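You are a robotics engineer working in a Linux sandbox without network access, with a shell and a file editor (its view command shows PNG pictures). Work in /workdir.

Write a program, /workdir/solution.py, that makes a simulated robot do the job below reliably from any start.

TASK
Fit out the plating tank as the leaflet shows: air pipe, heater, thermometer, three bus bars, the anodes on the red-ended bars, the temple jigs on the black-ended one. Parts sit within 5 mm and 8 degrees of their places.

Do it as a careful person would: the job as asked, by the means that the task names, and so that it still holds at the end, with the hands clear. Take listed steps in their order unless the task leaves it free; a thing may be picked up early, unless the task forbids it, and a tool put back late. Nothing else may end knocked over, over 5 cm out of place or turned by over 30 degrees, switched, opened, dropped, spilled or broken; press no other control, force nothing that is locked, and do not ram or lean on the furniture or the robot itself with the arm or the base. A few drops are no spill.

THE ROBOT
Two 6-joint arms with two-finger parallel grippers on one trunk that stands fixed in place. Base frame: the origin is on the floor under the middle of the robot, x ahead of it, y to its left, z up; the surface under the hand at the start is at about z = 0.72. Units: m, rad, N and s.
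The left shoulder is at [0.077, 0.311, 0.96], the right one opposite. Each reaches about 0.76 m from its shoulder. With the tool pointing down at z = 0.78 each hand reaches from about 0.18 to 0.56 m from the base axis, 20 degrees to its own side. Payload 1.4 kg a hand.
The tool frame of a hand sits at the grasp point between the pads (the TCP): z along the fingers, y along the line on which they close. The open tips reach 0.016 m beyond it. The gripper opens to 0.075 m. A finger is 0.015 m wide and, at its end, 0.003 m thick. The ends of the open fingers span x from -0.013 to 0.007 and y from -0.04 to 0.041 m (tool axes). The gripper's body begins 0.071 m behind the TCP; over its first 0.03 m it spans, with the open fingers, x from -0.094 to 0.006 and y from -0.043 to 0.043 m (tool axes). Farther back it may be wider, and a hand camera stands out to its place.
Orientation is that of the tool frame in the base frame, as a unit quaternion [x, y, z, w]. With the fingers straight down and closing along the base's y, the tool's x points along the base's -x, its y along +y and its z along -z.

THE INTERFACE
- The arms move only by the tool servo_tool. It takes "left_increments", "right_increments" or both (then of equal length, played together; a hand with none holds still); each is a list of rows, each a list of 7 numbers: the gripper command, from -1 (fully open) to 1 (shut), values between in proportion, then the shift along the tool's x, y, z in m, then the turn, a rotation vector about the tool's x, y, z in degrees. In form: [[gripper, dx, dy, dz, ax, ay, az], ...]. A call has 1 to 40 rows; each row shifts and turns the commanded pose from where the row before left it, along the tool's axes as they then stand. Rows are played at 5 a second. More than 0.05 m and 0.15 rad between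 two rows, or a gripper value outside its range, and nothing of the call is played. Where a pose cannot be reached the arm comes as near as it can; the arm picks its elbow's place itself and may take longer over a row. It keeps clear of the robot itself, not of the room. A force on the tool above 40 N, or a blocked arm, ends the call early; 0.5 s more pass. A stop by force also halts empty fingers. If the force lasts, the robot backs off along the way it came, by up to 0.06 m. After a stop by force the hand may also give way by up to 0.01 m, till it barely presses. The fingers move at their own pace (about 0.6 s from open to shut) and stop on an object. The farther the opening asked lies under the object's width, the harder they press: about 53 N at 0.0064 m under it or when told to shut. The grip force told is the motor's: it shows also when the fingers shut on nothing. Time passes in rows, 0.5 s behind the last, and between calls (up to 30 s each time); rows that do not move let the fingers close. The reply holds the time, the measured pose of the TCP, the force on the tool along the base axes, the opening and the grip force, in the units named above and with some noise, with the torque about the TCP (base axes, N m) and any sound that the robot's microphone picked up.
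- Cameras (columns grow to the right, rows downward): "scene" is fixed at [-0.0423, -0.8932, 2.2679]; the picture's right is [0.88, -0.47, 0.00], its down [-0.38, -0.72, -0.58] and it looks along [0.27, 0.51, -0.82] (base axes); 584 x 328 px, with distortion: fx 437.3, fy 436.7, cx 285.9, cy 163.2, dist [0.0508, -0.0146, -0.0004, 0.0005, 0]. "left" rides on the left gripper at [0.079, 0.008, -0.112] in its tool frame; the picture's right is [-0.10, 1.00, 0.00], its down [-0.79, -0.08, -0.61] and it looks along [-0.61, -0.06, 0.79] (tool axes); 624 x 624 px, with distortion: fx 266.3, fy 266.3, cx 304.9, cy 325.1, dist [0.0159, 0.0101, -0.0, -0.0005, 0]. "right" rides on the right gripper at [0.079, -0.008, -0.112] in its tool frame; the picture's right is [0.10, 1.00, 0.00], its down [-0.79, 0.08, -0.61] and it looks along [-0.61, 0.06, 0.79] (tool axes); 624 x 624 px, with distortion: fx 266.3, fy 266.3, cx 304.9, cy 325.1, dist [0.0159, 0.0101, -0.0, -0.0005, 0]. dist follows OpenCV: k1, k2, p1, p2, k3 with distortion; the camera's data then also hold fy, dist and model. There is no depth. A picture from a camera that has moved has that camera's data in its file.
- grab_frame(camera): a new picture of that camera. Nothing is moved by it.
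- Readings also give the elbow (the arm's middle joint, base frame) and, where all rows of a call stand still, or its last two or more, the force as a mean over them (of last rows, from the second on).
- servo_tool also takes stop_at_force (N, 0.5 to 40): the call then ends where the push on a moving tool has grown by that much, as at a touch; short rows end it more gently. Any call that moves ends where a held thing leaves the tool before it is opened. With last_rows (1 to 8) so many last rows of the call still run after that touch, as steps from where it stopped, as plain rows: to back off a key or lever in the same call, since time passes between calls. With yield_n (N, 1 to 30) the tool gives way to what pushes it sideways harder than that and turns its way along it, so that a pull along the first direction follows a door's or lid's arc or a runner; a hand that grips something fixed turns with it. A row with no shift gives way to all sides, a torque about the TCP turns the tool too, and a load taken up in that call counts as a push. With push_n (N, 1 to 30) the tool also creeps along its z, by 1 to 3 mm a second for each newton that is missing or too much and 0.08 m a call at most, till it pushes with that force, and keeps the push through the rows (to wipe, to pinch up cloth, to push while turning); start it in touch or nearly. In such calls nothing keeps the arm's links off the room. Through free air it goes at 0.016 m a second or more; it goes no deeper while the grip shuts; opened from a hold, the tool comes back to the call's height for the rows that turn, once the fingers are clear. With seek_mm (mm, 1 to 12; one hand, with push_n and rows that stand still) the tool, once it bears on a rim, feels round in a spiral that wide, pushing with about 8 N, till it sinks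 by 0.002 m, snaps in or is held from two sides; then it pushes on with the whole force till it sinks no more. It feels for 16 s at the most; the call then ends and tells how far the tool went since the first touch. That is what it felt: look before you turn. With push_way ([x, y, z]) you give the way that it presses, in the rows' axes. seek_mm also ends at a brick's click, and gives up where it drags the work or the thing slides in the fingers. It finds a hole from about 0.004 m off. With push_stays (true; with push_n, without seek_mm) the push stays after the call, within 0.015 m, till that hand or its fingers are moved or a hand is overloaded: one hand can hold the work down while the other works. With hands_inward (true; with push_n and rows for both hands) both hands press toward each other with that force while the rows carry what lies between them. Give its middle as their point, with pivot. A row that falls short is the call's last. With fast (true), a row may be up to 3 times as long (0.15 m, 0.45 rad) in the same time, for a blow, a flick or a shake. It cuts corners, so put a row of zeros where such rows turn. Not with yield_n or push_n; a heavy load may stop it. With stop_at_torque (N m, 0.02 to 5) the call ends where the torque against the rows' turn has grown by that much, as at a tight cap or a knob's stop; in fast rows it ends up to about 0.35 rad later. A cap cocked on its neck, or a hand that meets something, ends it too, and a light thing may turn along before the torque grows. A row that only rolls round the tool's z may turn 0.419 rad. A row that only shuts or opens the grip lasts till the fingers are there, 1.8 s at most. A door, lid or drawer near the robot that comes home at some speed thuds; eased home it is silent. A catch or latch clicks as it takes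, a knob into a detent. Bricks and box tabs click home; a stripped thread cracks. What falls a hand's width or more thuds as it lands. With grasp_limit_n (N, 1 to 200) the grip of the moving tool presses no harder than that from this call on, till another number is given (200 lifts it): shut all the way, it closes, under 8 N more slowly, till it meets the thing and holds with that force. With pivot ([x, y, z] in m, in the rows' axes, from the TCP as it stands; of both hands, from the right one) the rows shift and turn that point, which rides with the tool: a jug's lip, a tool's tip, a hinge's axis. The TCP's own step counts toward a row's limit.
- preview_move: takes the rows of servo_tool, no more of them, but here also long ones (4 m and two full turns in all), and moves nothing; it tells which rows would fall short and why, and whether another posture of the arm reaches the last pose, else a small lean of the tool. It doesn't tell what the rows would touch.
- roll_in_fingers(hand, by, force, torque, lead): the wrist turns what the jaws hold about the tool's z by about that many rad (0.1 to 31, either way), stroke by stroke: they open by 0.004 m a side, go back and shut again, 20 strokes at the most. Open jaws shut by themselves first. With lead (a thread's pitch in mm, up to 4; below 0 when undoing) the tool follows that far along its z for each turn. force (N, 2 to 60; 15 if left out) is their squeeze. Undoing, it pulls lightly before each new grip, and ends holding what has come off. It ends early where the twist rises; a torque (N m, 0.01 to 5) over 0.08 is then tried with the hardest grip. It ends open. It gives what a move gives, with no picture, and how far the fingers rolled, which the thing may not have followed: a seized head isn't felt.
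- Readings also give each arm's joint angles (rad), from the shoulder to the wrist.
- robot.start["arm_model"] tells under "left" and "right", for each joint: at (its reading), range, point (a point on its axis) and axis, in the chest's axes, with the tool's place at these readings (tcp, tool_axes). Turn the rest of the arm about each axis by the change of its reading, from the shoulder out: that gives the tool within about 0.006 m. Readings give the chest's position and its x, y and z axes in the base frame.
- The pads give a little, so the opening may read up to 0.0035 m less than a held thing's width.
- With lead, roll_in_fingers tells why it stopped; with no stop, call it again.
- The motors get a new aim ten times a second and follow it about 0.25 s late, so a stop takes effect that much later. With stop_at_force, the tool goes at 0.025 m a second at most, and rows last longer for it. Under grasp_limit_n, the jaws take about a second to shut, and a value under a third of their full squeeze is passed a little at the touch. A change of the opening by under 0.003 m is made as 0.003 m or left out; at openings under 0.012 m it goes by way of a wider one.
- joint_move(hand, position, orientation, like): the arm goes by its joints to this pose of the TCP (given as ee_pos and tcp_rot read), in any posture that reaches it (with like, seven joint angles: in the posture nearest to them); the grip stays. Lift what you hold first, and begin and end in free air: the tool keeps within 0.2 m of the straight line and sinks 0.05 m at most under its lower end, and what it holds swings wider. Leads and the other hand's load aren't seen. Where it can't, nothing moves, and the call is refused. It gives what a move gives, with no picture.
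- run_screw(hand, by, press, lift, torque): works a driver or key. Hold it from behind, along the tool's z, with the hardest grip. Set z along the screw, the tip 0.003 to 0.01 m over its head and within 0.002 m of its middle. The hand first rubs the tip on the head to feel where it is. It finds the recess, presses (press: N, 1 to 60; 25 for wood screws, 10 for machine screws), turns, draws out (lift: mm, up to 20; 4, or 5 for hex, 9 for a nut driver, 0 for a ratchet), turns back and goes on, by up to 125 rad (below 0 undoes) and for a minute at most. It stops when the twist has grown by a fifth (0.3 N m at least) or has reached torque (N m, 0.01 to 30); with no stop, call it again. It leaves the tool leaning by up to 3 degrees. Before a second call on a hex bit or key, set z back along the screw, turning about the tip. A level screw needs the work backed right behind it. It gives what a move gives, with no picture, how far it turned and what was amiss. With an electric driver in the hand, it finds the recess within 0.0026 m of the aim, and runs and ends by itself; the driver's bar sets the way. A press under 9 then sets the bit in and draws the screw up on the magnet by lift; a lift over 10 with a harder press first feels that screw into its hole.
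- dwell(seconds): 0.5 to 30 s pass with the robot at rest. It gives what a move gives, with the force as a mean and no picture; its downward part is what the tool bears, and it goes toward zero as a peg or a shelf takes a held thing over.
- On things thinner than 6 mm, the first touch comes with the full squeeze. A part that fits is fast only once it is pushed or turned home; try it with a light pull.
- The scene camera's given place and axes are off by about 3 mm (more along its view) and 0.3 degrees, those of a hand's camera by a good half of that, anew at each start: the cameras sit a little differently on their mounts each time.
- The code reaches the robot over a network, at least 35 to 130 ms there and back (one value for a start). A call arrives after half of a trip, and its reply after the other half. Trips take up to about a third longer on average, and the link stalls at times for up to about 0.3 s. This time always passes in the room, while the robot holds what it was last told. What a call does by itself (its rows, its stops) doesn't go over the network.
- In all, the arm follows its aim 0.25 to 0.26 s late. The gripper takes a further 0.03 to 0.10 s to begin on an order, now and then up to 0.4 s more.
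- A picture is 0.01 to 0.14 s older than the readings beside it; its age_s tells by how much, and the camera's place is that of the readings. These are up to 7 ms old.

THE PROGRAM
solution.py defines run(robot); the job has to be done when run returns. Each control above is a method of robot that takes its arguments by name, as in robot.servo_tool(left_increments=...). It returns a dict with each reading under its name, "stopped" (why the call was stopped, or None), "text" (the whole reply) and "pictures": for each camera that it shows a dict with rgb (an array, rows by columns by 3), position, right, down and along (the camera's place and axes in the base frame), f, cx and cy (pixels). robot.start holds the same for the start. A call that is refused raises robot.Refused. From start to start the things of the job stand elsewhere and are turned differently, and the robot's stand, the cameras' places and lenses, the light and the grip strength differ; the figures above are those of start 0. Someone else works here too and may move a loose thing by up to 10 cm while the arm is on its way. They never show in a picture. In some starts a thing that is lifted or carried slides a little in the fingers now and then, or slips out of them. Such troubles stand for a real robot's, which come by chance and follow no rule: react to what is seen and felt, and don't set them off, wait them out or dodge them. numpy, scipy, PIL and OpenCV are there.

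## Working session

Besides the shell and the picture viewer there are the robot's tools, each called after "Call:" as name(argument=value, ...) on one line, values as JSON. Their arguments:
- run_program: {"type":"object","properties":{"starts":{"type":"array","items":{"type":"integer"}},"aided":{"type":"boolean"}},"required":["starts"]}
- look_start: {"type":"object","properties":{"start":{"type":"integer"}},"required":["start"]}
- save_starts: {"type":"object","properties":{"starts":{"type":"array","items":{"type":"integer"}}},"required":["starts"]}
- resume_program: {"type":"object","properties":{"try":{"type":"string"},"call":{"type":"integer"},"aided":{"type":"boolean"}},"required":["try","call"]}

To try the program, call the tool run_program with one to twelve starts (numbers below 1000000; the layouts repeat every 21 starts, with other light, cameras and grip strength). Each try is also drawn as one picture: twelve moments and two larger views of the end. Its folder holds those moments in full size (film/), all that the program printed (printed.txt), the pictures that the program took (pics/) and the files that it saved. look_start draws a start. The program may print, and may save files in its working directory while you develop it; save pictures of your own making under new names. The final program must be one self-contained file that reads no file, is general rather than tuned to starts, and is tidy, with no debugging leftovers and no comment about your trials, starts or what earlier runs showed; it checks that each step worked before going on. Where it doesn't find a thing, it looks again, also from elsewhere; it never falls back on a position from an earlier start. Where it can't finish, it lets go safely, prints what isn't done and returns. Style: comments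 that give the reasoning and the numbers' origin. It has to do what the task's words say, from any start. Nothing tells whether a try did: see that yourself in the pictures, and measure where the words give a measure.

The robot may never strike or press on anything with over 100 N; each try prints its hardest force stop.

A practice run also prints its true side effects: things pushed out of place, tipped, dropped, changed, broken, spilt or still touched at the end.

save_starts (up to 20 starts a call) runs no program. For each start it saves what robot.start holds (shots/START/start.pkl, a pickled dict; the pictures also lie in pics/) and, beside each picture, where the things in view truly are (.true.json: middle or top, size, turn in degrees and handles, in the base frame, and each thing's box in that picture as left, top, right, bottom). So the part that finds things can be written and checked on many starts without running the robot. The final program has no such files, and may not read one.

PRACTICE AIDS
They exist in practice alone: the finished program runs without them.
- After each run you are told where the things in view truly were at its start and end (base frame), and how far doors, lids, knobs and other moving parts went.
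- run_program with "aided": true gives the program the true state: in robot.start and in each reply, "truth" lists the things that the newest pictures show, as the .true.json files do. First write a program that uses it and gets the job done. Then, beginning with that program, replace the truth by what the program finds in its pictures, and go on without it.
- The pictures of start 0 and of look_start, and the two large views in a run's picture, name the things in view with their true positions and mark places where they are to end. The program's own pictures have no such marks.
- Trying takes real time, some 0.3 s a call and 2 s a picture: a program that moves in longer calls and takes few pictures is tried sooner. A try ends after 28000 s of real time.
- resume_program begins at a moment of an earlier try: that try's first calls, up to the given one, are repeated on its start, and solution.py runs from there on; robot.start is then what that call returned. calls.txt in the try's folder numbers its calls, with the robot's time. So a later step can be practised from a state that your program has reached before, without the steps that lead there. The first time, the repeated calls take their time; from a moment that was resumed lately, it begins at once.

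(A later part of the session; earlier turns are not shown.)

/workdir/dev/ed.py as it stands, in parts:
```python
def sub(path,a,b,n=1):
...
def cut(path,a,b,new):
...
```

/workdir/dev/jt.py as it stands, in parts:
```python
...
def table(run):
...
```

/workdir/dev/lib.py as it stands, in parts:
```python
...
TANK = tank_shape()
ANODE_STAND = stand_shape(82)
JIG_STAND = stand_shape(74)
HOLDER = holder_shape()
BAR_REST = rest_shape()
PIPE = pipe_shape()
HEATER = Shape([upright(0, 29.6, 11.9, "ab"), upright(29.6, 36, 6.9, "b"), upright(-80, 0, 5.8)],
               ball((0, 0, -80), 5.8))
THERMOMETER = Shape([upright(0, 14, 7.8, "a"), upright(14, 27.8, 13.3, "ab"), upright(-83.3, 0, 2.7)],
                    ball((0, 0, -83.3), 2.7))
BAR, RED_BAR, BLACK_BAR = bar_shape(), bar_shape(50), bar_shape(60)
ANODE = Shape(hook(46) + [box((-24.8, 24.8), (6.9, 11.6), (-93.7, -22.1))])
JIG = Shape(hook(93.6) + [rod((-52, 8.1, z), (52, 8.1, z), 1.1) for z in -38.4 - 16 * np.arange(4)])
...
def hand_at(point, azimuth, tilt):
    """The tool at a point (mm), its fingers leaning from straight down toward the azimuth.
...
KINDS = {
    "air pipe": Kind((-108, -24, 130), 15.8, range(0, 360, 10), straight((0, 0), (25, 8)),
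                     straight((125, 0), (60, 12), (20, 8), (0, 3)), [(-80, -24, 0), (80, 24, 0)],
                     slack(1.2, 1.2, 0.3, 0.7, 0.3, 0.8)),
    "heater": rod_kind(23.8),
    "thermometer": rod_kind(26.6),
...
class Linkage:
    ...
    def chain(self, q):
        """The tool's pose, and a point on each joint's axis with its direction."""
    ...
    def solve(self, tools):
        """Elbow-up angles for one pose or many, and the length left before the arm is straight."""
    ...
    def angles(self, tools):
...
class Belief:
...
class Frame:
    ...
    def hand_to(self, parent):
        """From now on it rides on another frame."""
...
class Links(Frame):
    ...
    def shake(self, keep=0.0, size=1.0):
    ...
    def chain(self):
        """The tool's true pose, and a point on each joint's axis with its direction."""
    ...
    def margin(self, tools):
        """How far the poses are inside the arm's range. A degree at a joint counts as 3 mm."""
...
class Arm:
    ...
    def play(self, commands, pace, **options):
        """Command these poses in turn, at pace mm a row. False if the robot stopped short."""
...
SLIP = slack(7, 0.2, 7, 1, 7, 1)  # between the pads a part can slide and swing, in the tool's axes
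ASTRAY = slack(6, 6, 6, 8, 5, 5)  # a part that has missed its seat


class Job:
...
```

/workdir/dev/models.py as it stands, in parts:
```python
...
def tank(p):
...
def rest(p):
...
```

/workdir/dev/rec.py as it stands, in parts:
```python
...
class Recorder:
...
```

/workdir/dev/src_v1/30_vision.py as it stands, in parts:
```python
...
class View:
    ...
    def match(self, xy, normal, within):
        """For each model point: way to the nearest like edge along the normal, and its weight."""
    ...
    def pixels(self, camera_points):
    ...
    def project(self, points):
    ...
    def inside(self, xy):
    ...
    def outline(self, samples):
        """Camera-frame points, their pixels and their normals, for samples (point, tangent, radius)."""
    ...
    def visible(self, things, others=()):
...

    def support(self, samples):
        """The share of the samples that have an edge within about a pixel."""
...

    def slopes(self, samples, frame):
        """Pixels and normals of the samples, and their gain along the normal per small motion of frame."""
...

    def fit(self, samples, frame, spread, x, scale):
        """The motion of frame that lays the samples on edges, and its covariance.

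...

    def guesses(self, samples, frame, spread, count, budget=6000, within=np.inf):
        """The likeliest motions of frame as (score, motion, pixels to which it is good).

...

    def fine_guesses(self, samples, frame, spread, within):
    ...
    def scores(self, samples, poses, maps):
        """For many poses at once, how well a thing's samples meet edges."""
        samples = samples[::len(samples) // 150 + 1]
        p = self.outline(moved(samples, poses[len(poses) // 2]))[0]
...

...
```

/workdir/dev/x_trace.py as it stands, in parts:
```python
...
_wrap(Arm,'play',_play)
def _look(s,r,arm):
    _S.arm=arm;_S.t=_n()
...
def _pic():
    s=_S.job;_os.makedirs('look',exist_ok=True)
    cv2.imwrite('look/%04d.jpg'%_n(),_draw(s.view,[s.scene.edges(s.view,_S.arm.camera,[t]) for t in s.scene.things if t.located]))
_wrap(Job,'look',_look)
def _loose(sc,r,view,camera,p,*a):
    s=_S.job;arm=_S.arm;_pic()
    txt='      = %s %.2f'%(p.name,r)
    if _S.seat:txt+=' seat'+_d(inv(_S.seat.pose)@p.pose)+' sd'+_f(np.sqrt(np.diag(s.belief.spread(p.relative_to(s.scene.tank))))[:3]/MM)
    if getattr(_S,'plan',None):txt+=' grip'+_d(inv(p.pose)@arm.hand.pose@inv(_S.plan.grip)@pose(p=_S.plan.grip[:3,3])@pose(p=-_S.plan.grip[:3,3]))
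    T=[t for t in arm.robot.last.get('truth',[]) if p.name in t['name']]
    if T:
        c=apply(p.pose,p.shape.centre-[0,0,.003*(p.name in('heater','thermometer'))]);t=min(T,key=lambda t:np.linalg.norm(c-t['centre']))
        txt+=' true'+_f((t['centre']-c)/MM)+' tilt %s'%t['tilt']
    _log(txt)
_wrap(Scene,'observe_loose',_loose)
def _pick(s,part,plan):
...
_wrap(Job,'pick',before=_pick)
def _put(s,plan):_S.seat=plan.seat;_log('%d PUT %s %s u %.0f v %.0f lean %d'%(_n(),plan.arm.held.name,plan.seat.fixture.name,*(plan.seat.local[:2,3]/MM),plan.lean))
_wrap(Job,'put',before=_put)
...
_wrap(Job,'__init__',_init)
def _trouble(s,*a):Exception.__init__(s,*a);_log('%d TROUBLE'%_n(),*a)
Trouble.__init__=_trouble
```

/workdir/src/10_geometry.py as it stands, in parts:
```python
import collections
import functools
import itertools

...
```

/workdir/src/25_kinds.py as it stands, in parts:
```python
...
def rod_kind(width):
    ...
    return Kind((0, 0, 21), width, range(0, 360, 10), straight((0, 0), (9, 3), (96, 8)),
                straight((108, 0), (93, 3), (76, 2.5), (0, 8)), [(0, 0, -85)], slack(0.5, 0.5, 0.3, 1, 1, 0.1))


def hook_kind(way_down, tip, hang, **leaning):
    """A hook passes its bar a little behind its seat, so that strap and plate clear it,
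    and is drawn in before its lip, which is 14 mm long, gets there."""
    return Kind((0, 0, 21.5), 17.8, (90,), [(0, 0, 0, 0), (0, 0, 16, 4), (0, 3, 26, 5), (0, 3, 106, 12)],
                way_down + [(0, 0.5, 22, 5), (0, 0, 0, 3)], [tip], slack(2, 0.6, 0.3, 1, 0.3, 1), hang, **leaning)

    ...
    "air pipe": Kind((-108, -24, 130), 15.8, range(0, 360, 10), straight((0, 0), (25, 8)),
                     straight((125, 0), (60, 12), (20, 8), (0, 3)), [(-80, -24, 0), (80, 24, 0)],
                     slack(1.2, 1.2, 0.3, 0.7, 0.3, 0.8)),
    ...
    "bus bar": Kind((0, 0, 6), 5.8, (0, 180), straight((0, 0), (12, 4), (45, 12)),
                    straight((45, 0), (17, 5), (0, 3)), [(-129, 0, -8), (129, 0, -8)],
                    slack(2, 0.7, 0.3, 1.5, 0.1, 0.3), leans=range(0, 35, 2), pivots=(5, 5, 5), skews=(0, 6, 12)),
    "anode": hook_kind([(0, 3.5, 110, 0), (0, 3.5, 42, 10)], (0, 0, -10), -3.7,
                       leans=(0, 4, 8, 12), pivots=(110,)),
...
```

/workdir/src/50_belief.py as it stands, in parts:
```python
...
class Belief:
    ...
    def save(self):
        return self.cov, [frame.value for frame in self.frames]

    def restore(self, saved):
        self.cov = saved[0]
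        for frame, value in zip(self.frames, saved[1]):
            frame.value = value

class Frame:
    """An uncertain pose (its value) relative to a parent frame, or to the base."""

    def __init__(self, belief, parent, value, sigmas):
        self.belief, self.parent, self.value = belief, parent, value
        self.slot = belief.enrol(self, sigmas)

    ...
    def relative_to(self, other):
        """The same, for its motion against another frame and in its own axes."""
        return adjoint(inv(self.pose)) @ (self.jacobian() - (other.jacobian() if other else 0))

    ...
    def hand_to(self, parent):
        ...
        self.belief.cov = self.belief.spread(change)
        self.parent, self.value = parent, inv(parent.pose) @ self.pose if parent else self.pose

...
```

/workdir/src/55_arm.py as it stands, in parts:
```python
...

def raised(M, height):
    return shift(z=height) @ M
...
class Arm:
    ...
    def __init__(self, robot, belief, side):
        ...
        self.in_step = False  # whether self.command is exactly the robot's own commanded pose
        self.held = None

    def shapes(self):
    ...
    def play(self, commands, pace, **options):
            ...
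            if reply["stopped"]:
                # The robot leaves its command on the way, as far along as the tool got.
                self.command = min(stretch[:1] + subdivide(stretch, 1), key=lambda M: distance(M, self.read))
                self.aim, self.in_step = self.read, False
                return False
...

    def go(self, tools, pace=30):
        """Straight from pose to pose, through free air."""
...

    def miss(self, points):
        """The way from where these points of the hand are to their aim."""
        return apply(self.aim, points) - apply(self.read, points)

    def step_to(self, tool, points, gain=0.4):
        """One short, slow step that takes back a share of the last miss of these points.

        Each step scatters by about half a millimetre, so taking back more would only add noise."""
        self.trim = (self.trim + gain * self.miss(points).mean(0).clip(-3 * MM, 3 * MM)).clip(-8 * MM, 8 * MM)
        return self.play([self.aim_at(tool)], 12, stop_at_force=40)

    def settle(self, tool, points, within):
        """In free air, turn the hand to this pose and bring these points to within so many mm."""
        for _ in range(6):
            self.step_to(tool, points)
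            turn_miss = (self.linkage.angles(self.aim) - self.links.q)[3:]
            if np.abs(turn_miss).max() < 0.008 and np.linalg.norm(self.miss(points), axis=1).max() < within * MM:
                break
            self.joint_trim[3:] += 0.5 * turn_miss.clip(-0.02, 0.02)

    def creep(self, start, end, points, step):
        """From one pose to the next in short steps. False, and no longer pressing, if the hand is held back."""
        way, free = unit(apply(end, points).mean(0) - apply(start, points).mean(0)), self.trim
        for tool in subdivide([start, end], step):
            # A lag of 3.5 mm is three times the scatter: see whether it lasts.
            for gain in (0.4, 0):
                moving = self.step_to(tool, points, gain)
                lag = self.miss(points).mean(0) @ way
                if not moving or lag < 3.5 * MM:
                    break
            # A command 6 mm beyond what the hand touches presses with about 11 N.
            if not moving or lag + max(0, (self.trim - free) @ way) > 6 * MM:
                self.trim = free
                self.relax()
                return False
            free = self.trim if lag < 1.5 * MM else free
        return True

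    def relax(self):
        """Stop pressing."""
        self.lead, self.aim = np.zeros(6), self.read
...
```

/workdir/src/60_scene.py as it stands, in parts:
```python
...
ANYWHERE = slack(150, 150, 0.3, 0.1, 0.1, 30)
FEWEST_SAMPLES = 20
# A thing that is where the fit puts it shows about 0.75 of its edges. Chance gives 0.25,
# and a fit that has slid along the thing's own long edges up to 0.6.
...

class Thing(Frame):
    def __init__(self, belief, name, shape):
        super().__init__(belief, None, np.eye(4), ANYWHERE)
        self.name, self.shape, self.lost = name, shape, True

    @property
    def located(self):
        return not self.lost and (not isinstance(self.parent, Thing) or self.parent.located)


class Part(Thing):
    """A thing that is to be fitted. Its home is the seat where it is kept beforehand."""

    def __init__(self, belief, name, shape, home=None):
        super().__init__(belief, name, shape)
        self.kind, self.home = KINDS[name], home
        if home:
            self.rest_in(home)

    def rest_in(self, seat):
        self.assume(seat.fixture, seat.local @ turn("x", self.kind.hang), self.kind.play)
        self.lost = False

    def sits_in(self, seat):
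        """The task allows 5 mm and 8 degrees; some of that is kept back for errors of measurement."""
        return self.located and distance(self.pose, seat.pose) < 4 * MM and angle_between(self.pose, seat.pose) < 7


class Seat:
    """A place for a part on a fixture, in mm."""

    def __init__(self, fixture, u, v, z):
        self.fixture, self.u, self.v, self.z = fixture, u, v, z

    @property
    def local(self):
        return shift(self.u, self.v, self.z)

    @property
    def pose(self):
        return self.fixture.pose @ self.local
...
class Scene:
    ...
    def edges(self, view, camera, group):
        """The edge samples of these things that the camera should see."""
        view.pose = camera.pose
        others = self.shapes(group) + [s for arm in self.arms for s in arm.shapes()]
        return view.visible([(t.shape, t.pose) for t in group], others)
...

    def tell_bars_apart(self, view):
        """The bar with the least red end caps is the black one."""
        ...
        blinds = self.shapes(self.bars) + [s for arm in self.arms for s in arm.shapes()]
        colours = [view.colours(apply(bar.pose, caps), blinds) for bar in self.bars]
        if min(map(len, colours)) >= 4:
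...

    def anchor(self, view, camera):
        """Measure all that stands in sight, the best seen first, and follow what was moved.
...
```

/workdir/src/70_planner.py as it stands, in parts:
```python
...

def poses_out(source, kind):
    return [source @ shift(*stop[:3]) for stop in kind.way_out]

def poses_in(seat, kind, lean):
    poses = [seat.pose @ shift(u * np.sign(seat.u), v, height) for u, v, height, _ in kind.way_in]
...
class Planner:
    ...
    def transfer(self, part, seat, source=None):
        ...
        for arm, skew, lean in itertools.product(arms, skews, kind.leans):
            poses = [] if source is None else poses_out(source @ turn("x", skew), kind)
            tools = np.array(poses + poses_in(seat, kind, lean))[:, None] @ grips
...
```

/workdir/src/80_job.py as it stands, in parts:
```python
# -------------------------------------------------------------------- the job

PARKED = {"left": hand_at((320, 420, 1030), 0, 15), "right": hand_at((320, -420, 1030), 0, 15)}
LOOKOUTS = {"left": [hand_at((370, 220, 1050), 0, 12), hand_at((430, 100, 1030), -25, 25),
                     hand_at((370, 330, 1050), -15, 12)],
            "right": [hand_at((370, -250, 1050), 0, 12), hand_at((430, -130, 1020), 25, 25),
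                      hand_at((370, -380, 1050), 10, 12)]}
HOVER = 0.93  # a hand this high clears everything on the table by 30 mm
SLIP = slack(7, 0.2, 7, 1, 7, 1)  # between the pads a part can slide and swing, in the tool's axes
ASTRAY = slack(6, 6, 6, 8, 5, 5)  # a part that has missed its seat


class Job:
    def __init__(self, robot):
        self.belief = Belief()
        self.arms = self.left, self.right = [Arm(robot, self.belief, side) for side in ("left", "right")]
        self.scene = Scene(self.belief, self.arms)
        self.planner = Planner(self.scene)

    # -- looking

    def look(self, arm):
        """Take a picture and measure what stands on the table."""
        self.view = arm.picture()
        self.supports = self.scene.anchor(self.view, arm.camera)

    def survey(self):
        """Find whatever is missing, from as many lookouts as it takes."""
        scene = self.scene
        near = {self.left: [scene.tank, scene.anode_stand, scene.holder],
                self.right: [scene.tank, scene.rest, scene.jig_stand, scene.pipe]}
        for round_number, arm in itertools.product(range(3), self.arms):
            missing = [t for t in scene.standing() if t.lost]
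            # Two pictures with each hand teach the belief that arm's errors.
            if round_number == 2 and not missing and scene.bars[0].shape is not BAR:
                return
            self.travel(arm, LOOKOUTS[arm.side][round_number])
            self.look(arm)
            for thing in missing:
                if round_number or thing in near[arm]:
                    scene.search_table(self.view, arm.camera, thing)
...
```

```bash
cd /workdir && cp -r src dev/src_v2 && cat dev/ed.py && python3 - <<'E'
import sys;sys.path.insert(0,'dev')
from ed import *
p='src/30_vision.py'
cut(p,'    def support(self, samples):','    def slopes(','''    def hits(self, samples):
        """For each sample, how surely an edge lies within about a pixel of it: 0 to 1."""
        _, xy, normal = self.outline(samples)
        gap, weight = self.match(xy, normal, 1.5)
        return np.exp(-0.5 * (gap / 0.8) ** 2) * (weight > 0)

''')
cut(p,'    def fit(self, samples','    def guesses(','''    def fit(self, groups, frames, spread, x, scale):
        """Move each frame so that its group of samples lies on edges.

        spread is the covariance of all the motions beforehand, x a guess at them that is good
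        to scale pixels. Returns the motions, their covariance, and the moved groups."""
        prior, local = np.linalg.inv(spread), [moved(samples, inv(M)) for samples, M in zip(groups, frames)]
        for scale in [s for s in (6, 3, 1.5) if s < 2 * scale] + [0.7]:
            for _ in range(5):
                poses = frames @ screw(x.reshape(-1, 6))
                groups = [moved(samples, M) for samples, M in zip(local, poses)]
                xy, normal, J = zip(*map(self.slopes, groups, poses))
                (gap, weight), J = self.match(np.vstack(xy), np.vstack(normal), 2.5 * scale), block_diag(*J)
                # Neighbouring samples share their errors, so each counts for a fifth.
                weight = 0.2 * weight / (1 + (gap / scale) ** 2) ** 2 / scale ** 2
                information = J.T * weight @ J + prior
                step = np.linalg.solve(information, J.T @ (weight * gap) - prior @ x)
                x = x + step
                if np.abs(J @ step).max() < 0.1 * scale:
                    break
        return x, np.linalg.inv(information), groups

''')
sub(p,'len(samples) // 150 + 1','len(samples) // 200 + 1')

p='src/50_belief.py'
sub(p,'''    """An uncertain pose (its value) relative to a parent frame, or to the base."""

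''','''    """An uncertain pose (its value) relative to a parent frame, or to the base."""

    located = True

''')

p='src/60_scene.py'
cut(p,'class Thing(Frame)','    def tell_bars_apart','''class Thing(Frame):
    def __init__(self, table, name, shape):
        super().__init__(table.belief, table, np.eye(4), ANYWHERE)
        self.name, self.shape, self.lost = name, shape, True

    @property
    def located(self):
        return not self.lost and self.parent.located


class Part(Thing):
    """A thing that is to be fitted. Its home is where it is kept beforehand, its seat where it last rested."""

    def __init__(self, table, name, shape, home=None):
        super().__init__(table, name, shape)
        self.kind, self.home, self.seat = KINDS[name], home, None
        if home:
            self.rest_in(home)

    def rest_in(self, seat):
        self.assume(seat.fixture, seat.local @ turn("x", self.kind.hang), self.kind.play)
        self.seat, self.lost = seat, False

    def sits_in(self, seat):
        """The task allows 5 mm and 8 degrees; some of that is kept back for errors of measurement."""
        resting = seat.pose @ turn("x", self.kind.hang)
        return (self.located and self.parent is seat.fixture
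                and distance(self.pose, resting) < 4 * MM and angle_between(self.pose, resting) < 6)


class Seat:
    """A place for a part on a fixture, in mm and degrees."""

    def __init__(self, fixture, u, v, z, yaw=0):
        self.fixture, self.u, self.v, self.z, self.yaw = fixture, u, v, z, yaw

    @property
    def local(self):
        return shift(self.u, self.v, self.z) @ turn("z", self.yaw)

    @property
    def pose(self):
        return self.fixture.pose @ self.local


class BarSeat(Seat):
    """A hook's place on a bus bar in the tank. The bar has some play in its notches."""

    def __init__(self, tank, bar, u):
        super().__init__(tank, u, 0, 125.7)
        self.bar = bar

    @property
    def local(self):
        u, v, _ = apply(self.bar.value, (self.u * MM, 0, 7.7 * MM)) / MM
        return shift((u + self.u) / 2, v, self.z)


class Scene:
    """The things on the table, and the means to find and measure them in pictures."""

    def __init__(self, belief, arms):
        self.belief, self.arms = belief, arms
        self.table = table = Frame(belief, None, np.eye(4), np.zeros(6))
        self.tank = Thing(table, "tank", TANK)
        self.anode_stand = Thing(table, "anode stand", ANODE_STAND)
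        self.jig_stand = Thing(table, "jig stand", JIG_STAND)
        self.holder = Thing(table, "heater holder", HOLDER)
        self.rest = Thing(table, "bar rest", BAR_REST)
        self.pipe = Part(table, "air pipe", PIPE)
        self.heater = Part(table, "heater", HEATER, Seat(self.holder, -25, 0, 103.7))
        self.thermometer = Part(table, "thermometer", THERMOMETER, Seat(self.holder, 25, 0, 103.7))
        self.bars = [Part(table, "bus bar", BAR, Seat(self.rest, 0, v, 20)) for v in (30, 0, -30)]
        self.anodes = [Part(table, "anode", ANODE, Seat(self.anode_stand, u, v, 117.7))
                       for v in (-35, 35) for u in (37, -37)]
        self.jigs = [Part(table, "jig", JIG, Seat(self.jig_stand, 0, v, 117.7)) for v in (-35, 35)]
        self.things = [frame for frame in belief.frames if isinstance(frame, Thing)]

    def load_of(self, fixture):
        return [t for t in self.things if t.parent is fixture and not t.lost]

    def shapes(self, without=()):
        return [(t.shape, t.pose) for t in self.things if t.located and t not in without]

    def jostle(self, fixture):
        """Nothing is screwed down: a touch may shift a fixture a little, and its load within its play."""
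        if fixture is not self.table:
            fixture.loosen(slack(0.6, 0.6, 0, 0, 0, 0.3))
            for part in self.load_of(fixture):
                part.loosen(0.25 * part.kind.play)

    # -- measuring

    def edges(self, view, camera, things):
        """For each of these things, the edge samples that the camera should see."""
        view.pose = camera.pose
        shapes, arms = {t: (t.shape, t.pose) for t in self.things if t.located}, [arm.shapes() for arm in self.arms]
        return {t: view.visible([(t.shape, t.pose)], sum(arms, [shapes[o] for o in shapes if o is not t]))
                for t in things}

    def hits(self, view, camera, things):
        return view.hits(np.vstack(list(self.edges(view, camera, things).values())))

    def support(self, view, camera, things):
        """The share of their edges that the picture shows; 0 if too few are in sight to tell."""
        hits = self.hits(view, camera, things)
        return hits.mean() if len(hits) >= FEWEST_SAMPLES else 0.0

    def agreement(self, view, camera):
        """How many more edge samples of the whole scene the picture shows than chance would.

        Taken over everything, a thing gains nothing by borrowing the edges of what it hides."""
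        return (self.hits(view, camera, [t for t in self.things if t.located]) - 0.35).sum()

    def spread(self, camera, things):
        """How the things' poses against the camera hang on the belief's errors, and their covariance.

        The added slack stands for the errors of the models themselves."""
        J = np.vstack([t.relative_to(camera) for t in things])
        return J, self.belief.spread(J) + np.diag(np.tile(slack(0.15, 0.15, 0.15, 0.07, 0.07, 0.07), len(things)) ** 2)

    def in_sight(self, view, camera, things):
        """Those of the things that show, the best seen first; their samples; their poses."""
        groups = self.edges(view, camera, things)
        things = sorted((t for t in things if len(groups[t]) >= FEWEST_SAMPLES), key=lambda t: -len(groups[t]))
        return things, [groups[t] for t in things], np.array([t.pose for t in things])

    def observe(self, view, camera, things, within=np.inf):
        """Fit the things to a picture, all at once, and correct the belief by those that fit."""
        things, groups, frames = self.in_sight(view, camera, things)
        if not things:
            return
        # First guesses move them all as one, since it is the camera that is least sure.
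        before, (J, spread) = self.belief.save(), self.spread(camera, things)
        fits = [view.fit(groups, frames, spread, spread[:, :6] @ np.linalg.solve(spread[:6, :6], guess), scale)
                for guess, scale in view.fine_guesses(np.vstack(groups), frames[0], spread[:6, :6], within)]
        x, _, groups = max(fits, key=lambda fit: view.hits(np.vstack(fit[2])).mean()
                           - 0.003 * fit[0] @ np.linalg.solve(spread, fit[0]))
        # From there other edges may be in sight, so the fit that counts starts afresh.
        # It is repeated without any thing that then proves doubtful.
        trusted = [t for t, samples in zip(things, groups) if view.hits(samples).mean() > SEEN - 0.1]
        while trusted:
            rows = np.repeat([t in trusted for t in things], 6)
            self.belief.update(J[rows], spread[rows][:, rows], x[rows], spread[rows][:, rows])
            shown, groups, frames = self.in_sight(view, camera, trusted)
            if shown:
                J_there, spread_there = self.spread(camera, shown)
                more, narrowed, groups = view.fit(groups, frames, spread_there, np.zeros(len(J_there)), 1)
                shown = [t for t, samples in zip(shown, groups) if view.hits(samples).mean() > SEEN]
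            if len(shown) == len(trusted):
                self.belief.update(J_there, spread_there, more, narrowed)
                return
            self.belief.restore(before)
            trusted = shown

    def observe_loose(self, view, camera, part, sigmas, axes=np.eye(4)):
        """Measure a part that has most likely kept its place, but may have slipped by so much.

        Six free numbers win some ten samples from grain and model errors alone: a slip must win more."""
        before = self.belief.save()
        self.observe(view, camera, [part])
        kept, needed = self.belief.save(), self.agreement(view, camera) + 10
        self.belief.restore(before)
        part.loosen(sigmas, axes)
        self.observe(view, camera, [part])
        if self.agreement(view, camera) < needed:
            self.belief.restore(kept)
        return self.support(view, camera, [part])

''')
sub(p,'''        colours = [view.colours(''','''        view.pose = camera.pose
        colours = [view.colours(''')
sub(p,'def tell_bars_apart(self, view):','def tell_bars_apart(self, view, camera):')
s=open(p).read();s=s[:s.index('    def anchor(')]+'''    def anchor(self, view, camera, without):
        """Measure all that is in sight, and follow what was moved.

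        Returns, for the things on the table that show well, the share of their edges that were found."""
        self.observe(view, camera, [t for t in self.things if t.located and t not in without])
        supports = {}
        for thing in self.load_of(self.table):
            hits = self.hits(view, camera, [thing] + self.load_of(thing))
            if len(hits) > 3 * FEWEST_SAMPLES:
                supports[thing] = self.follow(view, camera, thing, hits.mean())
        return supports

    # -- finding

    def follow(self, view, camera, thing, support):
        """If its fit is doubtful, take a clearly better one nearby or up to 10 cm away."""
        needed, last = max(SEEN, support) + 0.1, thing.pose
        around = [last @ shift(x, y) for x in (-80, 0, 80) for y in (-80, 0, 80)]
        for seeds, cell in (([last], slack(12, 12, 0.1, 0.1, 0.1, 4)), (around, slack(24, 24, 0.1, 0.1, 0.1, 12))):
            if support < SURE:
                support = self.search(view, camera, thing, seeds, cell, max(needed, support + 0.02)) or support
        return support

    def search(self, view, camera, thing, seeds, cell, needed):
        """Look for a thing standing on the table, in cells of this spread round the seed poses.

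        Returns the share of its edges that were found, or None if that is less than needed."""
        before, was_lost, group = self.belief.save(), thing.lost, [thing] + self.load_of(thing)
        view.pose = camera.pose
        others = self.shapes(group)
        blinds = others + [s for arm in self.arms for s in arm.shapes()]
        layout = [(t.shape, inv(thing.pose) @ t.pose) for t in group]
        candidates = []
        for seed in seeds:
            if not view.inside(view.project(apply(seed, thing.shape.corners))).any():
                continue
            samples = view.visible([(shape, seed @ M) for shape, M in layout], blinds)
            if len(samples) > 3 * FEWEST_SAMPLES:
                guesses = view.guesses(samples, seed, np.diag(cell ** 2), 2 if len(seeds) > 1 else 5, 1500)
                candidates += [(score * len(samples) ** 0.25, seed @ screw(x)) for score, x, _ in guesses]
        tried, best = [], (0, before)
        for _, M in sorted(candidates, key=lambda candidate: -candidate[0]):
            if len(tried) == 6 or best[0] > 0.75:
                break
            if any(distance(M, other) < 8 * MM and angle_between(M, other) < 6 for other in tried):
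                continue
            if clearance([(thing.shape, M)], others) < -8 * MM:
                continue
            tried.append(M)
            thing.assume(self.table, on_table(*M[:2, 3], yaw_of(M)), ANYWHERE)
            thing.lost = False
            self.observe(view, camera, group, within=5)
            # A few edges that peep out from behind something else prove little.
            hits = self.hits(view, camera, group)
            alone = len(view.visible([(t.shape, t.pose) for t in group]))
            support = hits.sum() / max(len(hits), 0.6 * alone, 4 * FEWEST_SAMPLES)
            best = max(best, (support, self.belief.save()), key=lambda result: result[0])
            self.belief.restore(before)
        found = best[0] >= needed
        self.belief.restore(best[1] if found else before)
        thing.lost = was_lost and not found
        return best[0] if found else None

    def search_table(self, view, camera, thing):
        """Anywhere within reach, turned up to 50 degrees either way from facing the robot."""
        seeds = [on_table(x, y, yaw) for x in (0.36, 0.48, 0.6) for y in np.arange(-0.54, 0.45, 0.12)
                 for yaw in (-123, -90, -57)]
        view.pose = camera.pose
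        seeds = [M for M in seeds if view.inside(view.project(apply(M, [thing.shape.centre])))[0]]
        support = self.search(view, camera, thing, seeds, slack(36, 36, 0.1, 0.1, 0.1, 10), 0.5)
        if support and support < 0.75:
            self.search(view, camera, thing, [thing.pose], slack(12, 12, 0.1, 0.1, 0.1, 4), support + 0.03)

    def search_seats(self, view, camera, part, seats):
        """Look for a lost part in or near these seats."""
        before, last = self.belief.save(), part.seat
        best = self.agreement(view, camera) + 15, before, None
        for seat, sigmas in itertools.product(seats, (2 * part.kind.play, ASTRAY, 2 * ASTRAY)):
            part.rest_in(seat)
            part.loosen(sigmas)
            self.observe(view, camera, [part])
            agreement = self.agreement(view, camera)
            if agreement > best[0] and self.support(view, camera, [part]) > SEEN + 0.1:
                best = agreement + 10, self.belief.save(), seat
            self.belief.restore(before)
        self.belief.restore(best[1])
        part.seat, part.lost = best[2] or last, best[2] is None
'''
s=s.replace('''FEWEST_SAMPLES = 20
''','''ASTRAY = slack(6, 6, 6, 8, 5, 5)  # a part that has missed its seat
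FEWEST_SAMPLES = 20
''')
open(p,'w').write(s)
p='src/50_belief.py'
sub(p,'''[frame.value for frame in self.frames]''','''[(frame.parent, frame.value) for frame in self.frames]''')
sub(p,'''        for frame, value in zip(self.frames, saved[1]):
            frame.value = value''','''        for frame, (parent, value) in zip(self.frames, saved[1]):
            frame.parent, frame.value = parent, value''')
sub(p,'''(self.jacobian() - (other.jacobian() if other else 0))''','''(self.jacobian() - other.jacobian())''')
sub(p,'''inv(parent.pose) @ self.pose if parent else self.pose''','''inv(parent.pose) @ self.pose''')
E
```

```text
def sub(path,a,b,n=1):
    t=open('/workdir/'+path).read();assert t.count(a)>=1,(path,a);open('/workdir/'+path,'w').write(t.replace(a,b,n))
def cut(path,a,b,new):
    t=open('/workdir/'+path).read();i=t.index(a);j=t.index(b,i) if b else len(t);open('/workdir/'+path,'w').write(t[:i]+new+t[j:])
```

```bash
cd /workdir && python3 - <<'E'
import sys;sys.path.insert(0,'dev')
from ed import *
p='src/55_arm.py'
sub(p,'''def raised(M''','''class Stuck(Exception):
    """Trying again would not help."""


def raised(M''')
sub(p,'''                # The robot leaves its command on the way, as far along as the tool got.
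                self.command = min(stretch[:1] + subdivide(stretch, 1), key=lambda M: distance(M, self.read))
''','''                # The robot leaves its command on the way, as far along as the tool got, unless it says otherwise.
                on_the_way = min(stretch[:1] + subdivide(stretch, 1), key=lambda M: distance(M, self.read))
                self.command = self.read if "now the measured" in reply["stopped"] else on_the_way
''')
cut(p,'    def go(self','    def relax(','''    def miss(self, points):
        """The way from where these points of the hand are to their aim."""
        return apply(self.aim, points) - apply(self.read, points)

    def trim_wrist(self, gain):
        """Take back a share of the last miss in direction, and return that miss (rad)."""
        miss = self.linkage.angles(self.aim) - self.links.q
        miss = np.array([miss[1:4].sum(), miss[4], miss[5]])  # the three pitches add up
        self.joint_trim[3:] += gain * miss.clip(-0.03, 0.03)
        return np.abs(miss).max()

    def go(self, tools, pace=30):
        """Straight from pose to pose, through free air. What it falls short by is mostly sag, and starts the trims."""
        self.trim, self.joint_trim = np.zeros(3), np.zeros(6)
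        if not self.play([self.aim_at(tool) for tool in tools], pace):
            raise Trouble("the %s arm was stopped on its way" % self.side)
        self.trim_wrist(0.8)

    def step_to(self, tool, points):
        """One short, slow step that takes back 0.4 of the last miss of these points.

        Each step scatters by about half a millimetre, so taking back more would only add noise."""
        self.trim = (self.trim + 0.4 * self.miss(points).mean(0).clip(-3 * MM, 3 * MM)).clip(-10 * MM, 10 * MM)
        return self.play([self.aim_at(tool)], 12, stop_at_force=40)

    def settle(self, tool, points, within):
        """In free air, turn the hand to this pose and bring these points to within so many mm."""
        for _ in range(5):
            self.step_to(tool, points)
            if self.trim_wrist(0.4) < 0.012 and np.linalg.norm(self.miss(points), axis=1).max() < within * MM:
                break

    def creep(self, start, end, points, step):
        """From one pose to the next in short steps. False, and no longer pressing, if the hand is held back."""
        way, free = unit(apply(end, points).mean(0) - apply(start, points).mean(0)), self.trim
        for tool in subdivide([start, end], step):
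            for _ in range(4):
                moving = self.step_to(tool, points)
                # A sinking hand that is free hangs at or below its command, drag apart. One
                # that stays 3.5 mm above it is borne by something, with about 10 N.
                bare = self.linkage.tool(self.linkage.angles(self.aim) + self.joint_trim)
                if not moving or (way[2] < -0.5 and self.read[2, 3] - bare[2, 3] - self.trim[2] > 3.5 * MM):
                    self.trim = free
                    self.relax()
                    return False
                lag = self.miss(points).mean(0) @ way
                if lag < 3 * MM:
                    break
            free = self.trim if lag < 1.5 * MM else free
        return True

''')

p='src/25_kinds.py'
sub(p,'''def hook_kind(way_down, tip, hang, **leaning):''','''def hook_kind(way_down, tip, hang, inward=0, **leaning):''')
sub(p,'''[(0, 0, 0, 0), (0, 0, 16, 4), (0, 3, 26, 5), (0, 3, 106, 12)],
                way_down + [(0, 0.5, 22, 5), (0, 0, 0, 3)], [tip]''','''[(0, 0, 0, 0), (0, 0, 16, 4), (-inward, 3, 26, 5), (-inward, 3, 106, 12)],
                [(-inward, *stop) for stop in way_down] + [(0, 0.5, 22, 5), (0, 0, 0, 3)],
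                [tip]''')
cut(p,'    "anode": hook_kind',None,'''    "anode": hook_kind([(3.5, 110, 0), (3.5, 42, 10)], (0, 0, -10), -3.7, leans=(0, 4, 8, 12), pivots=(110,)),
    # A jig's wires would graze the heater's head or the dial: it comes down 10 mm farther in.
    "jig": hook_kind([(2, 114, 0), (2, 102, 3), (2, 86, 3), (1.5, 44, 10)], (0, 5, -50), -1.5, inward=10),
}
''')
p='src/70_planner.py'
cut(p,'def poses_out','def poses_in','''def poses_out(source, kind, seat):
    return [source @ shift(u * np.sign(seat.u), v, height) for u, v, height, _ in kind.way_out]


''')
sub(p,'poses_out(source @ turn("x", skew), kind)','poses_out(source @ turn("x", skew), kind, part.seat)')
p='src/60_scene.py'
sub(p,'''        self.things = [frame''','''        self.fixtures = [self.tank, self.anode_stand, self.jig_stand, self.holder, self.rest]
        self.things = [frame''')
sub(p,'''    """A place for a part on a fixture, in mm and degrees."""

    def __init__(self, fixture, u, v, z, yaw=0):
        self.fixture, self.u, self.v, self.z, self.yaw = fixture, u, v, z, yaw

    @property
    def local(self):
        return shift(self.u, self.v, self.z) @ turn("z", self.yaw)
''','''    """A place for a part on a fixture, in mm from the fixture's origin or from another one."""

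    def __init__(self, fixture, u, v, z, origin=np.eye(4)):
        self.fixture, self.u, self.v, self.z, self.origin = fixture, u, v, z, origin

    @property
    def local(self):
        return self.origin @ shift(self.u, self.v, self.z)
''')
sub(p,'''        self.belief.restore(best[1] if found else before)
        thing.lost = was_lost and not found
''','''        self.belief.restore(best[1] if found else before)
        thing.lost = was_lost and not found
        if found and isinstance(thing, Part):
            thing.seat = Seat(self.table, 0, 0, 0, thing.value)
''')
open('src/80_job.py','w').write('''# -------------------------------------------------------------------- the job

PARKED = {"left": hand_at((320, 420, 1030), 0, 15), "right": hand_at((320, -420, 1030), 0, 15)}
LOOKOUTS = {"left": [hand_at((370, 220, 1050), 0, 12), hand_at((430, 100, 1030), -25, 25),
                     hand_at((370, 330, 1050), -15, 12)],
            "right": [hand_at((370, -250, 1050), 0, 12), hand_at((430, -130, 1020), 25, 25),
                      hand_at((370, -380, 1050), 10, 12)]}
HOVER = 0.93  # a hand this high clears everything on the table by 30 mm
SLIP = slack(9, 0.2, 9, 1, 7, 1)  # between the pads a part can slide and swing, in the tool's axes

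# A part, its seat, a name for the step, and free seats where it can wait for a new grip.
Step = collections.namedtuple("Step", "part seat name spare_seats", defaults=[()])


class Job:
    def __init__(self, robot):
        self.belief = Belief()
        self.arms = self.left, self.right = [Arm(robot, self.belief, side) for side in ("left", "right")]
        self.scene = Scene(self.belief, self.arms)
        self.planner = Planner(self.scene)
        self.busy = self.left  # the arm that moved last

    # -- looking

    def look(self, arm, without=None):
        """Take a picture and measure what it shows, but for a part that is to be measured by itself."""
        self.view = arm.picture()
        self.supports = self.scene.anchor(self.view, arm.camera, (arm.held, without))

    def lookouts(self):
        """Look from one lookout after the other, with each hand in turn."""
        for number, arm in itertools.product(range(3), self.arms):
            self.travel(arm, LOOKOUTS[arm.side][number])
            self.look(arm)
            yield number, arm

    def survey(self):
        """Find everything. Two pictures with each hand also teach the belief that arm's errors."""
        scene = self.scene
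        near = {self.left: [scene.tank, scene.anode_stand, scene.holder],
                self.right: [scene.tank, scene.rest, scene.jig_stand, scene.pipe]}
        for number, arm in self.lookouts():
            for thing in scene.fixtures + [scene.pipe]:
                if thing.lost and (number or thing in near[arm]):
                    scene.search_table(self.view, arm.camera, thing)
            if scene.rest.located and scene.bars[0].shape is BAR:
                scene.tell_bars_apart(self.view, arm.camera)
            if number and arm is self.right and all(t.located and t.shape is not BAR for t in scene.things):
                return
        raise Stuck("not to be made out: " + ", ".join(t.name for t in scene.things if t.lost or t.shape is BAR))

    def find_fixture(self, fixture):
        for _, arm in self.lookouts():
            self.scene.search_table(self.view, arm.camera, fixture)
            if fixture.located:
                return
        raise Stuck("the %s is not to be seen" % fixture.name)

    def find_part(self, step):
        """Look for a part that has fallen or is not where it was: from where the hand is, then from elsewhere."""
        part, scene = step.part, self.scene
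        seats = [seat for seat in dict.fromkeys((part.seat, part.home, step.seat, *step.spare_seats)) if seat]
        self.look(self.busy)
        for _, arm in itertools.chain([(0, self.busy)], self.lookouts()):
            scene.search_seats(self.view, arm.camera, part, seats)
            if part.lost and part is scene.pipe:
                scene.search_table(self.view, arm.camera, part)
            if part.located:
                return
        raise Stuck("the %s is not to be seen" % part.name)

    def check_source(self, arm, part):
        """Look at a part that is about to be taken."""
        expected, fixture = part.pose, part.parent
        self.look(arm, part)
        if self.scene.observe_loose(self.view, arm.camera, part, ASTRAY) < SEEN:
            fixture_gone = fixture in self.scene.fixtures and self.supports.get(fixture, 0) < SEEN
            (fixture if fixture_gone else part).lost = True
            raise Trouble("the %s is not where it was" % part.name)
        if distance(part.pose, expected) > 12 * MM or angle_between(part.pose, expected) > 8:
            raise Trouble("the %s has been moved" % part.name)

    def check_hold(self, arm):
        """Look at the part in the hand, which may have slid or fallen out."""
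        part, expected = arm.held, arm.held.value
        self.look(arm)
        if arm.opening < 2:
            raise Trouble("the %s has fallen out of the hand" % part.name)
        if self.scene.observe_loose(self.view, arm.camera, part, SLIP, inv(part.value)) < SEEN:
            raise Trouble("the %s cannot be made out in the hand" % part.name)
        if distance(part.value, expected) > 6 * MM or angle_between(part.value, expected) > 5:
            raise Trouble("the %s has slid in the fingers" % part.name)

    def check_seat(self, arm, seat):
        """Look at the part in the hand and at where it is going."""
        expected = seat.pose
        self.check_hold(arm)
        if self.supports.get(seat.fixture, SEEN) < SEEN:
            seat.fixture.lost = True
            raise Trouble("the %s is not where it was" % seat.fixture.name)
        if distance(seat.pose, expected) > 12 * MM:
            raise Trouble("the %s has been moved" % seat.fixture.name)

    # -- moving

    def travel(self, arm, goal):
        """Through free air, with the other hand out of the way."""
        other = self.left if arm is self.right else self.right
        if goal is not PARKED[arm.side] and distance(other.hand.pose, PARKED[other.side]) > 40 * MM:
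            self.travel(other, PARKED[other.side])
        self.busy = arm
        if not arm.in_step:
            arm.get_in_step()
        arm.go(self.planner.route(arm, goal))

    def withdraw(self, arm):
        """Straight up, until the hand and its load are above the rest or the arm's reach ends."""
        if arm.held and arm.opening < 2:  # shut fingers: the part has fallen out
            arm.held.hand_to(self.scene.table)
            arm.held.lost, arm.held = True, None
        here = arm.hand.pose
        lowest = apply(arm.held.pose, arm.held.shape.corners)[:, 2].min() if arm.held else here[2, 3] - 0.06
        heights = [h for h in range(8, int((0.865 - lowest) / MM), 4) if arm.links.margin(raised(here, h)) > 3 * MM]
        if heights:
            arm.creep(here, raised(here, heights[-1]), arm.FINGERTIPS, 10)

    # -- one part

    def pick(self, part, plan):
        arm, kind = plan.arm, part.kind

        def grasp(height=0):
            return raised(part.pose @ turn("x", plan.skew) @ plan.grip, height)

        arm.grip = 1 - kind.opening / 37.5
        self.travel(arm, grasp(max(45, (HOVER - grasp()[2, 3]) / MM)))
        self.check_source(arm, part)
        arm.go([grasp(38)])
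        self.check_source(arm, part)
        if not arm.creep(grasp(38), grasp(), arm.FINGERTIPS, 5):
            raise Trouble("something is in the fingers' way")
        self.check_source(arm, part)
        arm.settle(grasp(), arm.FINGERTIPS, 1.5)
        arm.open_to(0)
        if not kind.width - 3.5 < arm.opening < kind.width + 1.5:
            arm.open_to(kind.opening)
            raise Trouble("the fingers did not close on the %s" % part.name)
        fixture, part.value = part.parent, part.value @ turn("x", plan.skew)
        part.hand_to(arm.hand)
        part.loosen(slack(0.5, 1.2, 0.5, 1.5, 1, 1.5), inv(part.value))  # the pads centre it and square it up
        arm.held, arm.first_hold = part, part.value
        self.scene.jostle(fixture)
        self.check_hold(arm)
        way = [M @ inv(part.value) for M in poses_out(part.pose, kind, part.seat)]
        for start, end, stop in zip(way, way[1:], kind.way_out[1:]):
            if not arm.creep(start, end, apply(part.value, kind.tips), stop[3]):
                break
        arm.links.shake(size=2)
        part.loosen(slack(0.5, 0.2, 0.5, 0.5, 1, 0.5), inv(part.value))
        self.check_hold(arm)
        if distance(arm.hand.pose, way[-1]) > 15 * MM:
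            raise Trouble("the %s does not come free" % part.name)

    def lower(self, plan, passed):
        """Bring the part down into its seat, with a look at each stop. The stops are noted in passed."""
        arm, seat, part = plan.arm, plan.seat, plan.arm.held
        kind, last = part.kind, len(part.kind.way_in) - 1

        def tool(stop):
            # The way starts 12 mm early, for the trims to settle, and ends a little below the seat.
            extra = {-1: 12, last: -1.5}.get(stop, 0)
            return raised(poses_in(seat, kind, plan.lean)[max(stop, 0)] @ inv(part.value), extra)

        self.travel(arm, tool(-1))
        part.loosen(slack(0.3, 0.1, 0.3, 0.3, 0.5, 0.3), inv(part.value))
        for stop in range(last + 1):
            self.check_seat(arm, seat)
            passed.append(arm.hand.pose)
            if not arm.creep(tool(stop - 1), tool(stop), apply(part.value, kind.tips), kind.way_in[stop][3]):
                break
        self.check_seat(arm, seat)
        if arm.hand.pose[2, 3] - tool(last)[2, 3] > 4.5 * MM:
            raise Trouble("the %s is held up on its way in" % part.name)

    def put(self, plan):
        arm, seat, part, passed = plan.arm, plan.seat, plan.arm.held, []
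        try:
            self.lower(plan, passed)
        except Trouble:
            for tool in passed[:0:-1]:  # back out the way it came in
                if arm.opening > 2 and tool[2, 3] > arm.hand.pose[2, 3] + 2 * MM:
                    arm.creep(arm.hand.pose, tool, apply(part.value, part.kind.tips), 8)
            raise
        arm.relax()
        arm.open_to(part.kind.opening)
        arm.held = None
        self.scene.jostle(seat.fixture)
        part.rest_in(seat)
        arm.links.shake(size=2)
        arm.creep(arm.hand.pose, raised(arm.hand.pose, 36), arm.FINGERTIPS, 12)
        self.look(arm, part)
        part.lost = self.scene.observe_loose(self.view, arm.camera, part, ASTRAY) < SEEN

    def plan(self, step):
        """Straight to the seat if a hand reaches; else by way of a free place, for a new grip."""
        part, held = step.part, self.busy.held is step.part
        goals = [step.seat] + [seat for seat in (*step.spare_seats, part.home or part.seat) if not part.sits_in(seat)
                               and clearance([(part.shape, raised(seat.pose, 2))], self.scene.shapes([part])) > -2 * MM]
        # A part that has slid toward the fingertips goes back for a new grip, if that is the shorter way.
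        if held and distance(inv(part.value), inv(self.busy.first_hold)) > 6 * MM:
            if distance(part.pose, part.seat.pose) < distance(part.pose, step.seat.pose):
                goals.insert(0, part.seat)
        for goal in goals:
            if held or goal is step.seat or self.planner.transfer(part, step.seat, goal.pose):
                plan = self.planner.transfer(part, goal, None if held else part.pose)
                if plan:
                    return plan
        if held:
            raise Stuck("the %s cannot be set down as it is held" % part.name)
        part.lost = True  # it may have been measured wrongly
        raise Trouble("no hand reaches with the %s" % part.name)

    def install(self, step):
        """Bring a part to its seat, taking up again from wherever something went wrong."""
        part = step.part
        for _ in range(12):
            try:
                for fixture in self.scene.fixtures:
                    if fixture.lost:
                        self.find_fixture(fixture)
                if part.lost:
                    self.find_part(step)
                if part.sits_in(step.seat):
                    return
                plan = self.plan(step)
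                if not plan.arm.held:
                    self.pick(part, plan)
                self.put(plan)
            except Trouble as trouble:
                print("Trying again: %s." % trouble)
            self.withdraw(self.busy)
        raise Stuck("the %s would not go into its place" % part.name)

    # -- the whole

    def steps(self):
        """The leaflet's steps in order. Places are in the tank's frame, from the leaflet's plan view."""
        scene, tank = self.scene, self.scene.tank
        far, near, black = sorted(scene.bars, key=lambda bar: bar.shape is BLACK_BAR)
        # The far anodes go first, so that no hand has to reach over a hung one. Only the left
        # hand may reach the anodes' stand and only the right one their places: they can
        # change hands at the near left place, which is filled last.
        places = [(far, 50, "far right"), (far, -50, "far left"), (near, 50, "near right"), (near, -50, "near left")]
        return [Step(scene.pipe, Seat(tank, 0, 0, 7.8), "air pipe"),
                Step(scene.heater, Seat(tank, -111, 26, 118), "heater"),
                Step(scene.thermometer, Seat(tank, 111, 26, 118), "thermometer"),
                Step(far, Seat(tank, 0, 48, 117.7), "far red bar"),
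                Step(black, Seat(tank, 0, 0, 117.7), "black bar"),
                Step(near, Seat(tank, 0, -48, 117.7), "near red bar"),
                *[Step(anode, BarSeat(tank, bar, u), name + " anode", [BarSeat(tank, near, -50)])
                  for anode, (bar, u, name) in zip(scene.anodes, places)],
                Step(scene.jigs[0], BarSeat(tank, black, 60), "right jig"),
                Step(scene.jigs[1], BarSeat(tank, black, -60), "left jig")]

    def audit(self):
        """Look the tank over from both sides, in case something was knocked out of its place later on."""
        best = {step.part: 0 for step in self.steps()}
        for arm in self.arms:
            self.travel(arm, LOOKOUTS[arm.side][1])
            self.look(arm)
            for part in best:
                best[part] = max(best[part], self.scene.observe_loose(self.view, arm.camera, part, ASTRAY))
        for part, support in best.items():
            part.lost = support < SEEN - 0.1

    def fit_out(self):
        self.survey()
        for step in self.steps():
            self.install(step)
        self.audit()
        for step in self.steps():
            if step.part not in (self.scene.pipe, *self.scene.bars):  # those lie under the rest by now
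                self.install(step)

    def let_go(self, arm):
        """Put the part back where it came from; failing that, lower it until it rests on something."""
        plan = self.planner.transfer(arm.held, arm.held.seat)
        with contextlib.suppress(Trouble):
            if plan:
                self.put(plan)
        if arm.held:
            part, here = arm.held, arm.hand.pose
            height = apply(part.pose, part.shape.corners)[:, 2].min() - TABLE
            arm.creep(here, raised(here, -height / MM), arm.FINGERTIPS, 5)
            arm.open_to(part.kind.opening)
            part.hand_to(self.scene.table)
            arm.held = None
        self.withdraw(arm)

    def finish(self):
        """Empty and park the hands, and say what is left to do."""
        if self.busy.held:
            self.let_go(self.busy)
        with contextlib.suppress(Trouble):
            self.travel(self.busy, PARKED[self.busy.side])
        left_over = [step.name for step in self.steps() if not step.part.sits_in(step.seat)]
        print("Not done: %s." % ", ".join(left_over) if left_over else "The tank is fitted out.")


def run(robot):
    job = Job(robot)
    try:
        job.fit_out()
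    except (Stuck, Trouble, robot.Refused) as reason:
        print("Giving up: %s." % reason)
    job.finish()
''')
sub('src/10_geometry.py','import collections\n','import collections\nimport contextlib\n')
sub('src/55_arm.py','        self.held = None\n','        self.held = self.first_hold = None  # the part in the hand, and its pose there when it was taken\n')
p='src/25_kinds.py'
sub(p,'straight((108, 0),','straight((108, 3),');sub(p,'straight((125, 0),','straight((125, 4),');sub(p,'straight((45, 0), (17','straight((45, 3), (17')
sub(p,'(3.5, 110, 0)','(3.5, 110, 4)');sub(p,'(2, 114, 0)','(2, 114, 3)')

p='dev/x_trace.py'
sub(p,'def _look(s,r,arm):','def _look(s,r,arm,*a):')
sub(p,'[s.scene.edges(s.view,_S.arm.camera,[t]) for t in s.scene.things if t.located]','s.scene.edges(s.view,_S.arm.camera,[t for t in s.scene.things if t.located]).values()')
sub(p,"_wrap(Job,'look',_look)","""_wrap(Job,'look',_look)
_SN=open('snap.pkl','wb')
def _snap(a,r):
    j=_S.job;F=j.belief.frames;ix=lambda f:None if f is None else F.index(f)
    _pk.dump(dict(n=_n(),side=a.side,cov=j.belief.cov,frames=[(ix(f.parent),f.value,getattr(f,'lost',None)) for f in F],
        bars=[(b.shape is RED_BAR)+2*(b.shape is BLACK_BAR) for b in j.scene.bars],arms=[(x.links.q,x.opening,ix(x.held)) for x in j.arms]),_SN);_SN.flush()
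_wrap(Arm,'picture',_snap)
def print(*a,file=None,flush=False,_p=print):
    if file:_p(*a,file=file,flush=True)
    else:
        _p('%d SAY'%_n(),*a,file=_T,flush=True)
        if not a[0].startswith('Trying'):_p(*a)""")
sub(p,"plan.seat.fixture.name","getattr(plan.seat.fixture,'name','table')")
cut(p,"def _trouble",None,"""def _audit(s):_S.seat=_S.plan=None;_log('%d AUDIT'%_n())
_wrap(Job,'audit',before=_audit)
_wrap(Job,'find_part',lambda s,r,st:_log('%d FOUND'%_n(),st.part.name,_d(inv(st.part.seat.pose)@st.part.pose)),lambda s,st:_log('%d FIND'%_n(),st.name))
_wrap(Job,'find_fixture',before=lambda s,f:_log('%d FIND'%_n(),f.name))
""")
open('dev/x_run.py','w').write('''_run=run
def run(robot):
    try:_run(Recorder(robot));_log('END')
    except (Exception,SystemExit):print('CRASH '+_tb.format_exc()[-500:])
''')
E
bash dev/build.sh dev/rec.py dev/x_trace.py dev/x_run.py; cat dev/t17.py | head -40
```

```text
import sys,time;sys.path.insert(0,'dev')
from viz import *;from replay import *;from layouts import layout
def err(t,W):
    if not t.located: return 'LOST'
    D=inv(W)@t.pose
    return '%5.1f %5.1f %5.1f|%5.1f %5.1f %5.1f'%(*(D[:3,3]/MM),*np.degrees(rotvec(D)))
def go(i,show=False):
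    robot=Replay('runs/010_start%d'%i);W=layout(i)
    belief=Belief();arms=[Arm(robot,belief,s) for s in('left','right')];L,R=arms;S=Scene(belief,arms)
    key={S.tank:'tank',S.rest:'rest',S.anode_stand:'astand',S.jig_stand:'jstand',S.holder:'holder',S.pipe:'pipe'}
    ims=[];k=0
    while robot.n<len(robot.calls):
        n,kw,o=robot.calls[robot.n]
        if n=='grab_frame' and kw['camera']!='scene':
            a=L if kw['camera']=='left' else R
            t0=time.time();v=a.picture();t1=time.time()
            sup=S.anchor(v,a.camera);t2=time.time()
            print(i,k,a.side,'view %.1f anchor %.1f'%(t1-t0,t2-t1),{t.name:s and round(s,2) for t,s in sup.items()})
            if k in(0,5):
                for t in ([S.tank,S.anode_stand,S.holder,S.rest] if a is L else [S.tank,S.rest,S.jig_stand,S.pipe]):
                    if not t.located:
                        t0=time.time();S.search_table(v,a.camera,t);s=S.observe(v,a.camera,t,2,S.with_load(t)) or 0
                        print('   search %-14s %.2f %.1fs'%(t.name,s,time.time()-t0),err(t,W[key[t]]) if key[t] in W else '')
            if show:ims.append(draw(v,[S.edges(v,a.camera,[t]) for t in S.things if t.located],1))
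            k+=1
        else:
            robot.n+=1
            if n!='grab_frame':
                for a in arms:a.note(o)
    for t in key:
        if key[t] in W:print('   final %-14s'%t.name,err(t,W[key[t]]))
    for a in arms:print('   ',a.side,np.round(a.links.value*1e3,1))
    if show:sheet('v/a.png',ims[:3]+ims[5:8],3)
if __name__=='__main__':
    for i in sys.argv[1:]:go(int(i),len(sys.argv)==2)
```

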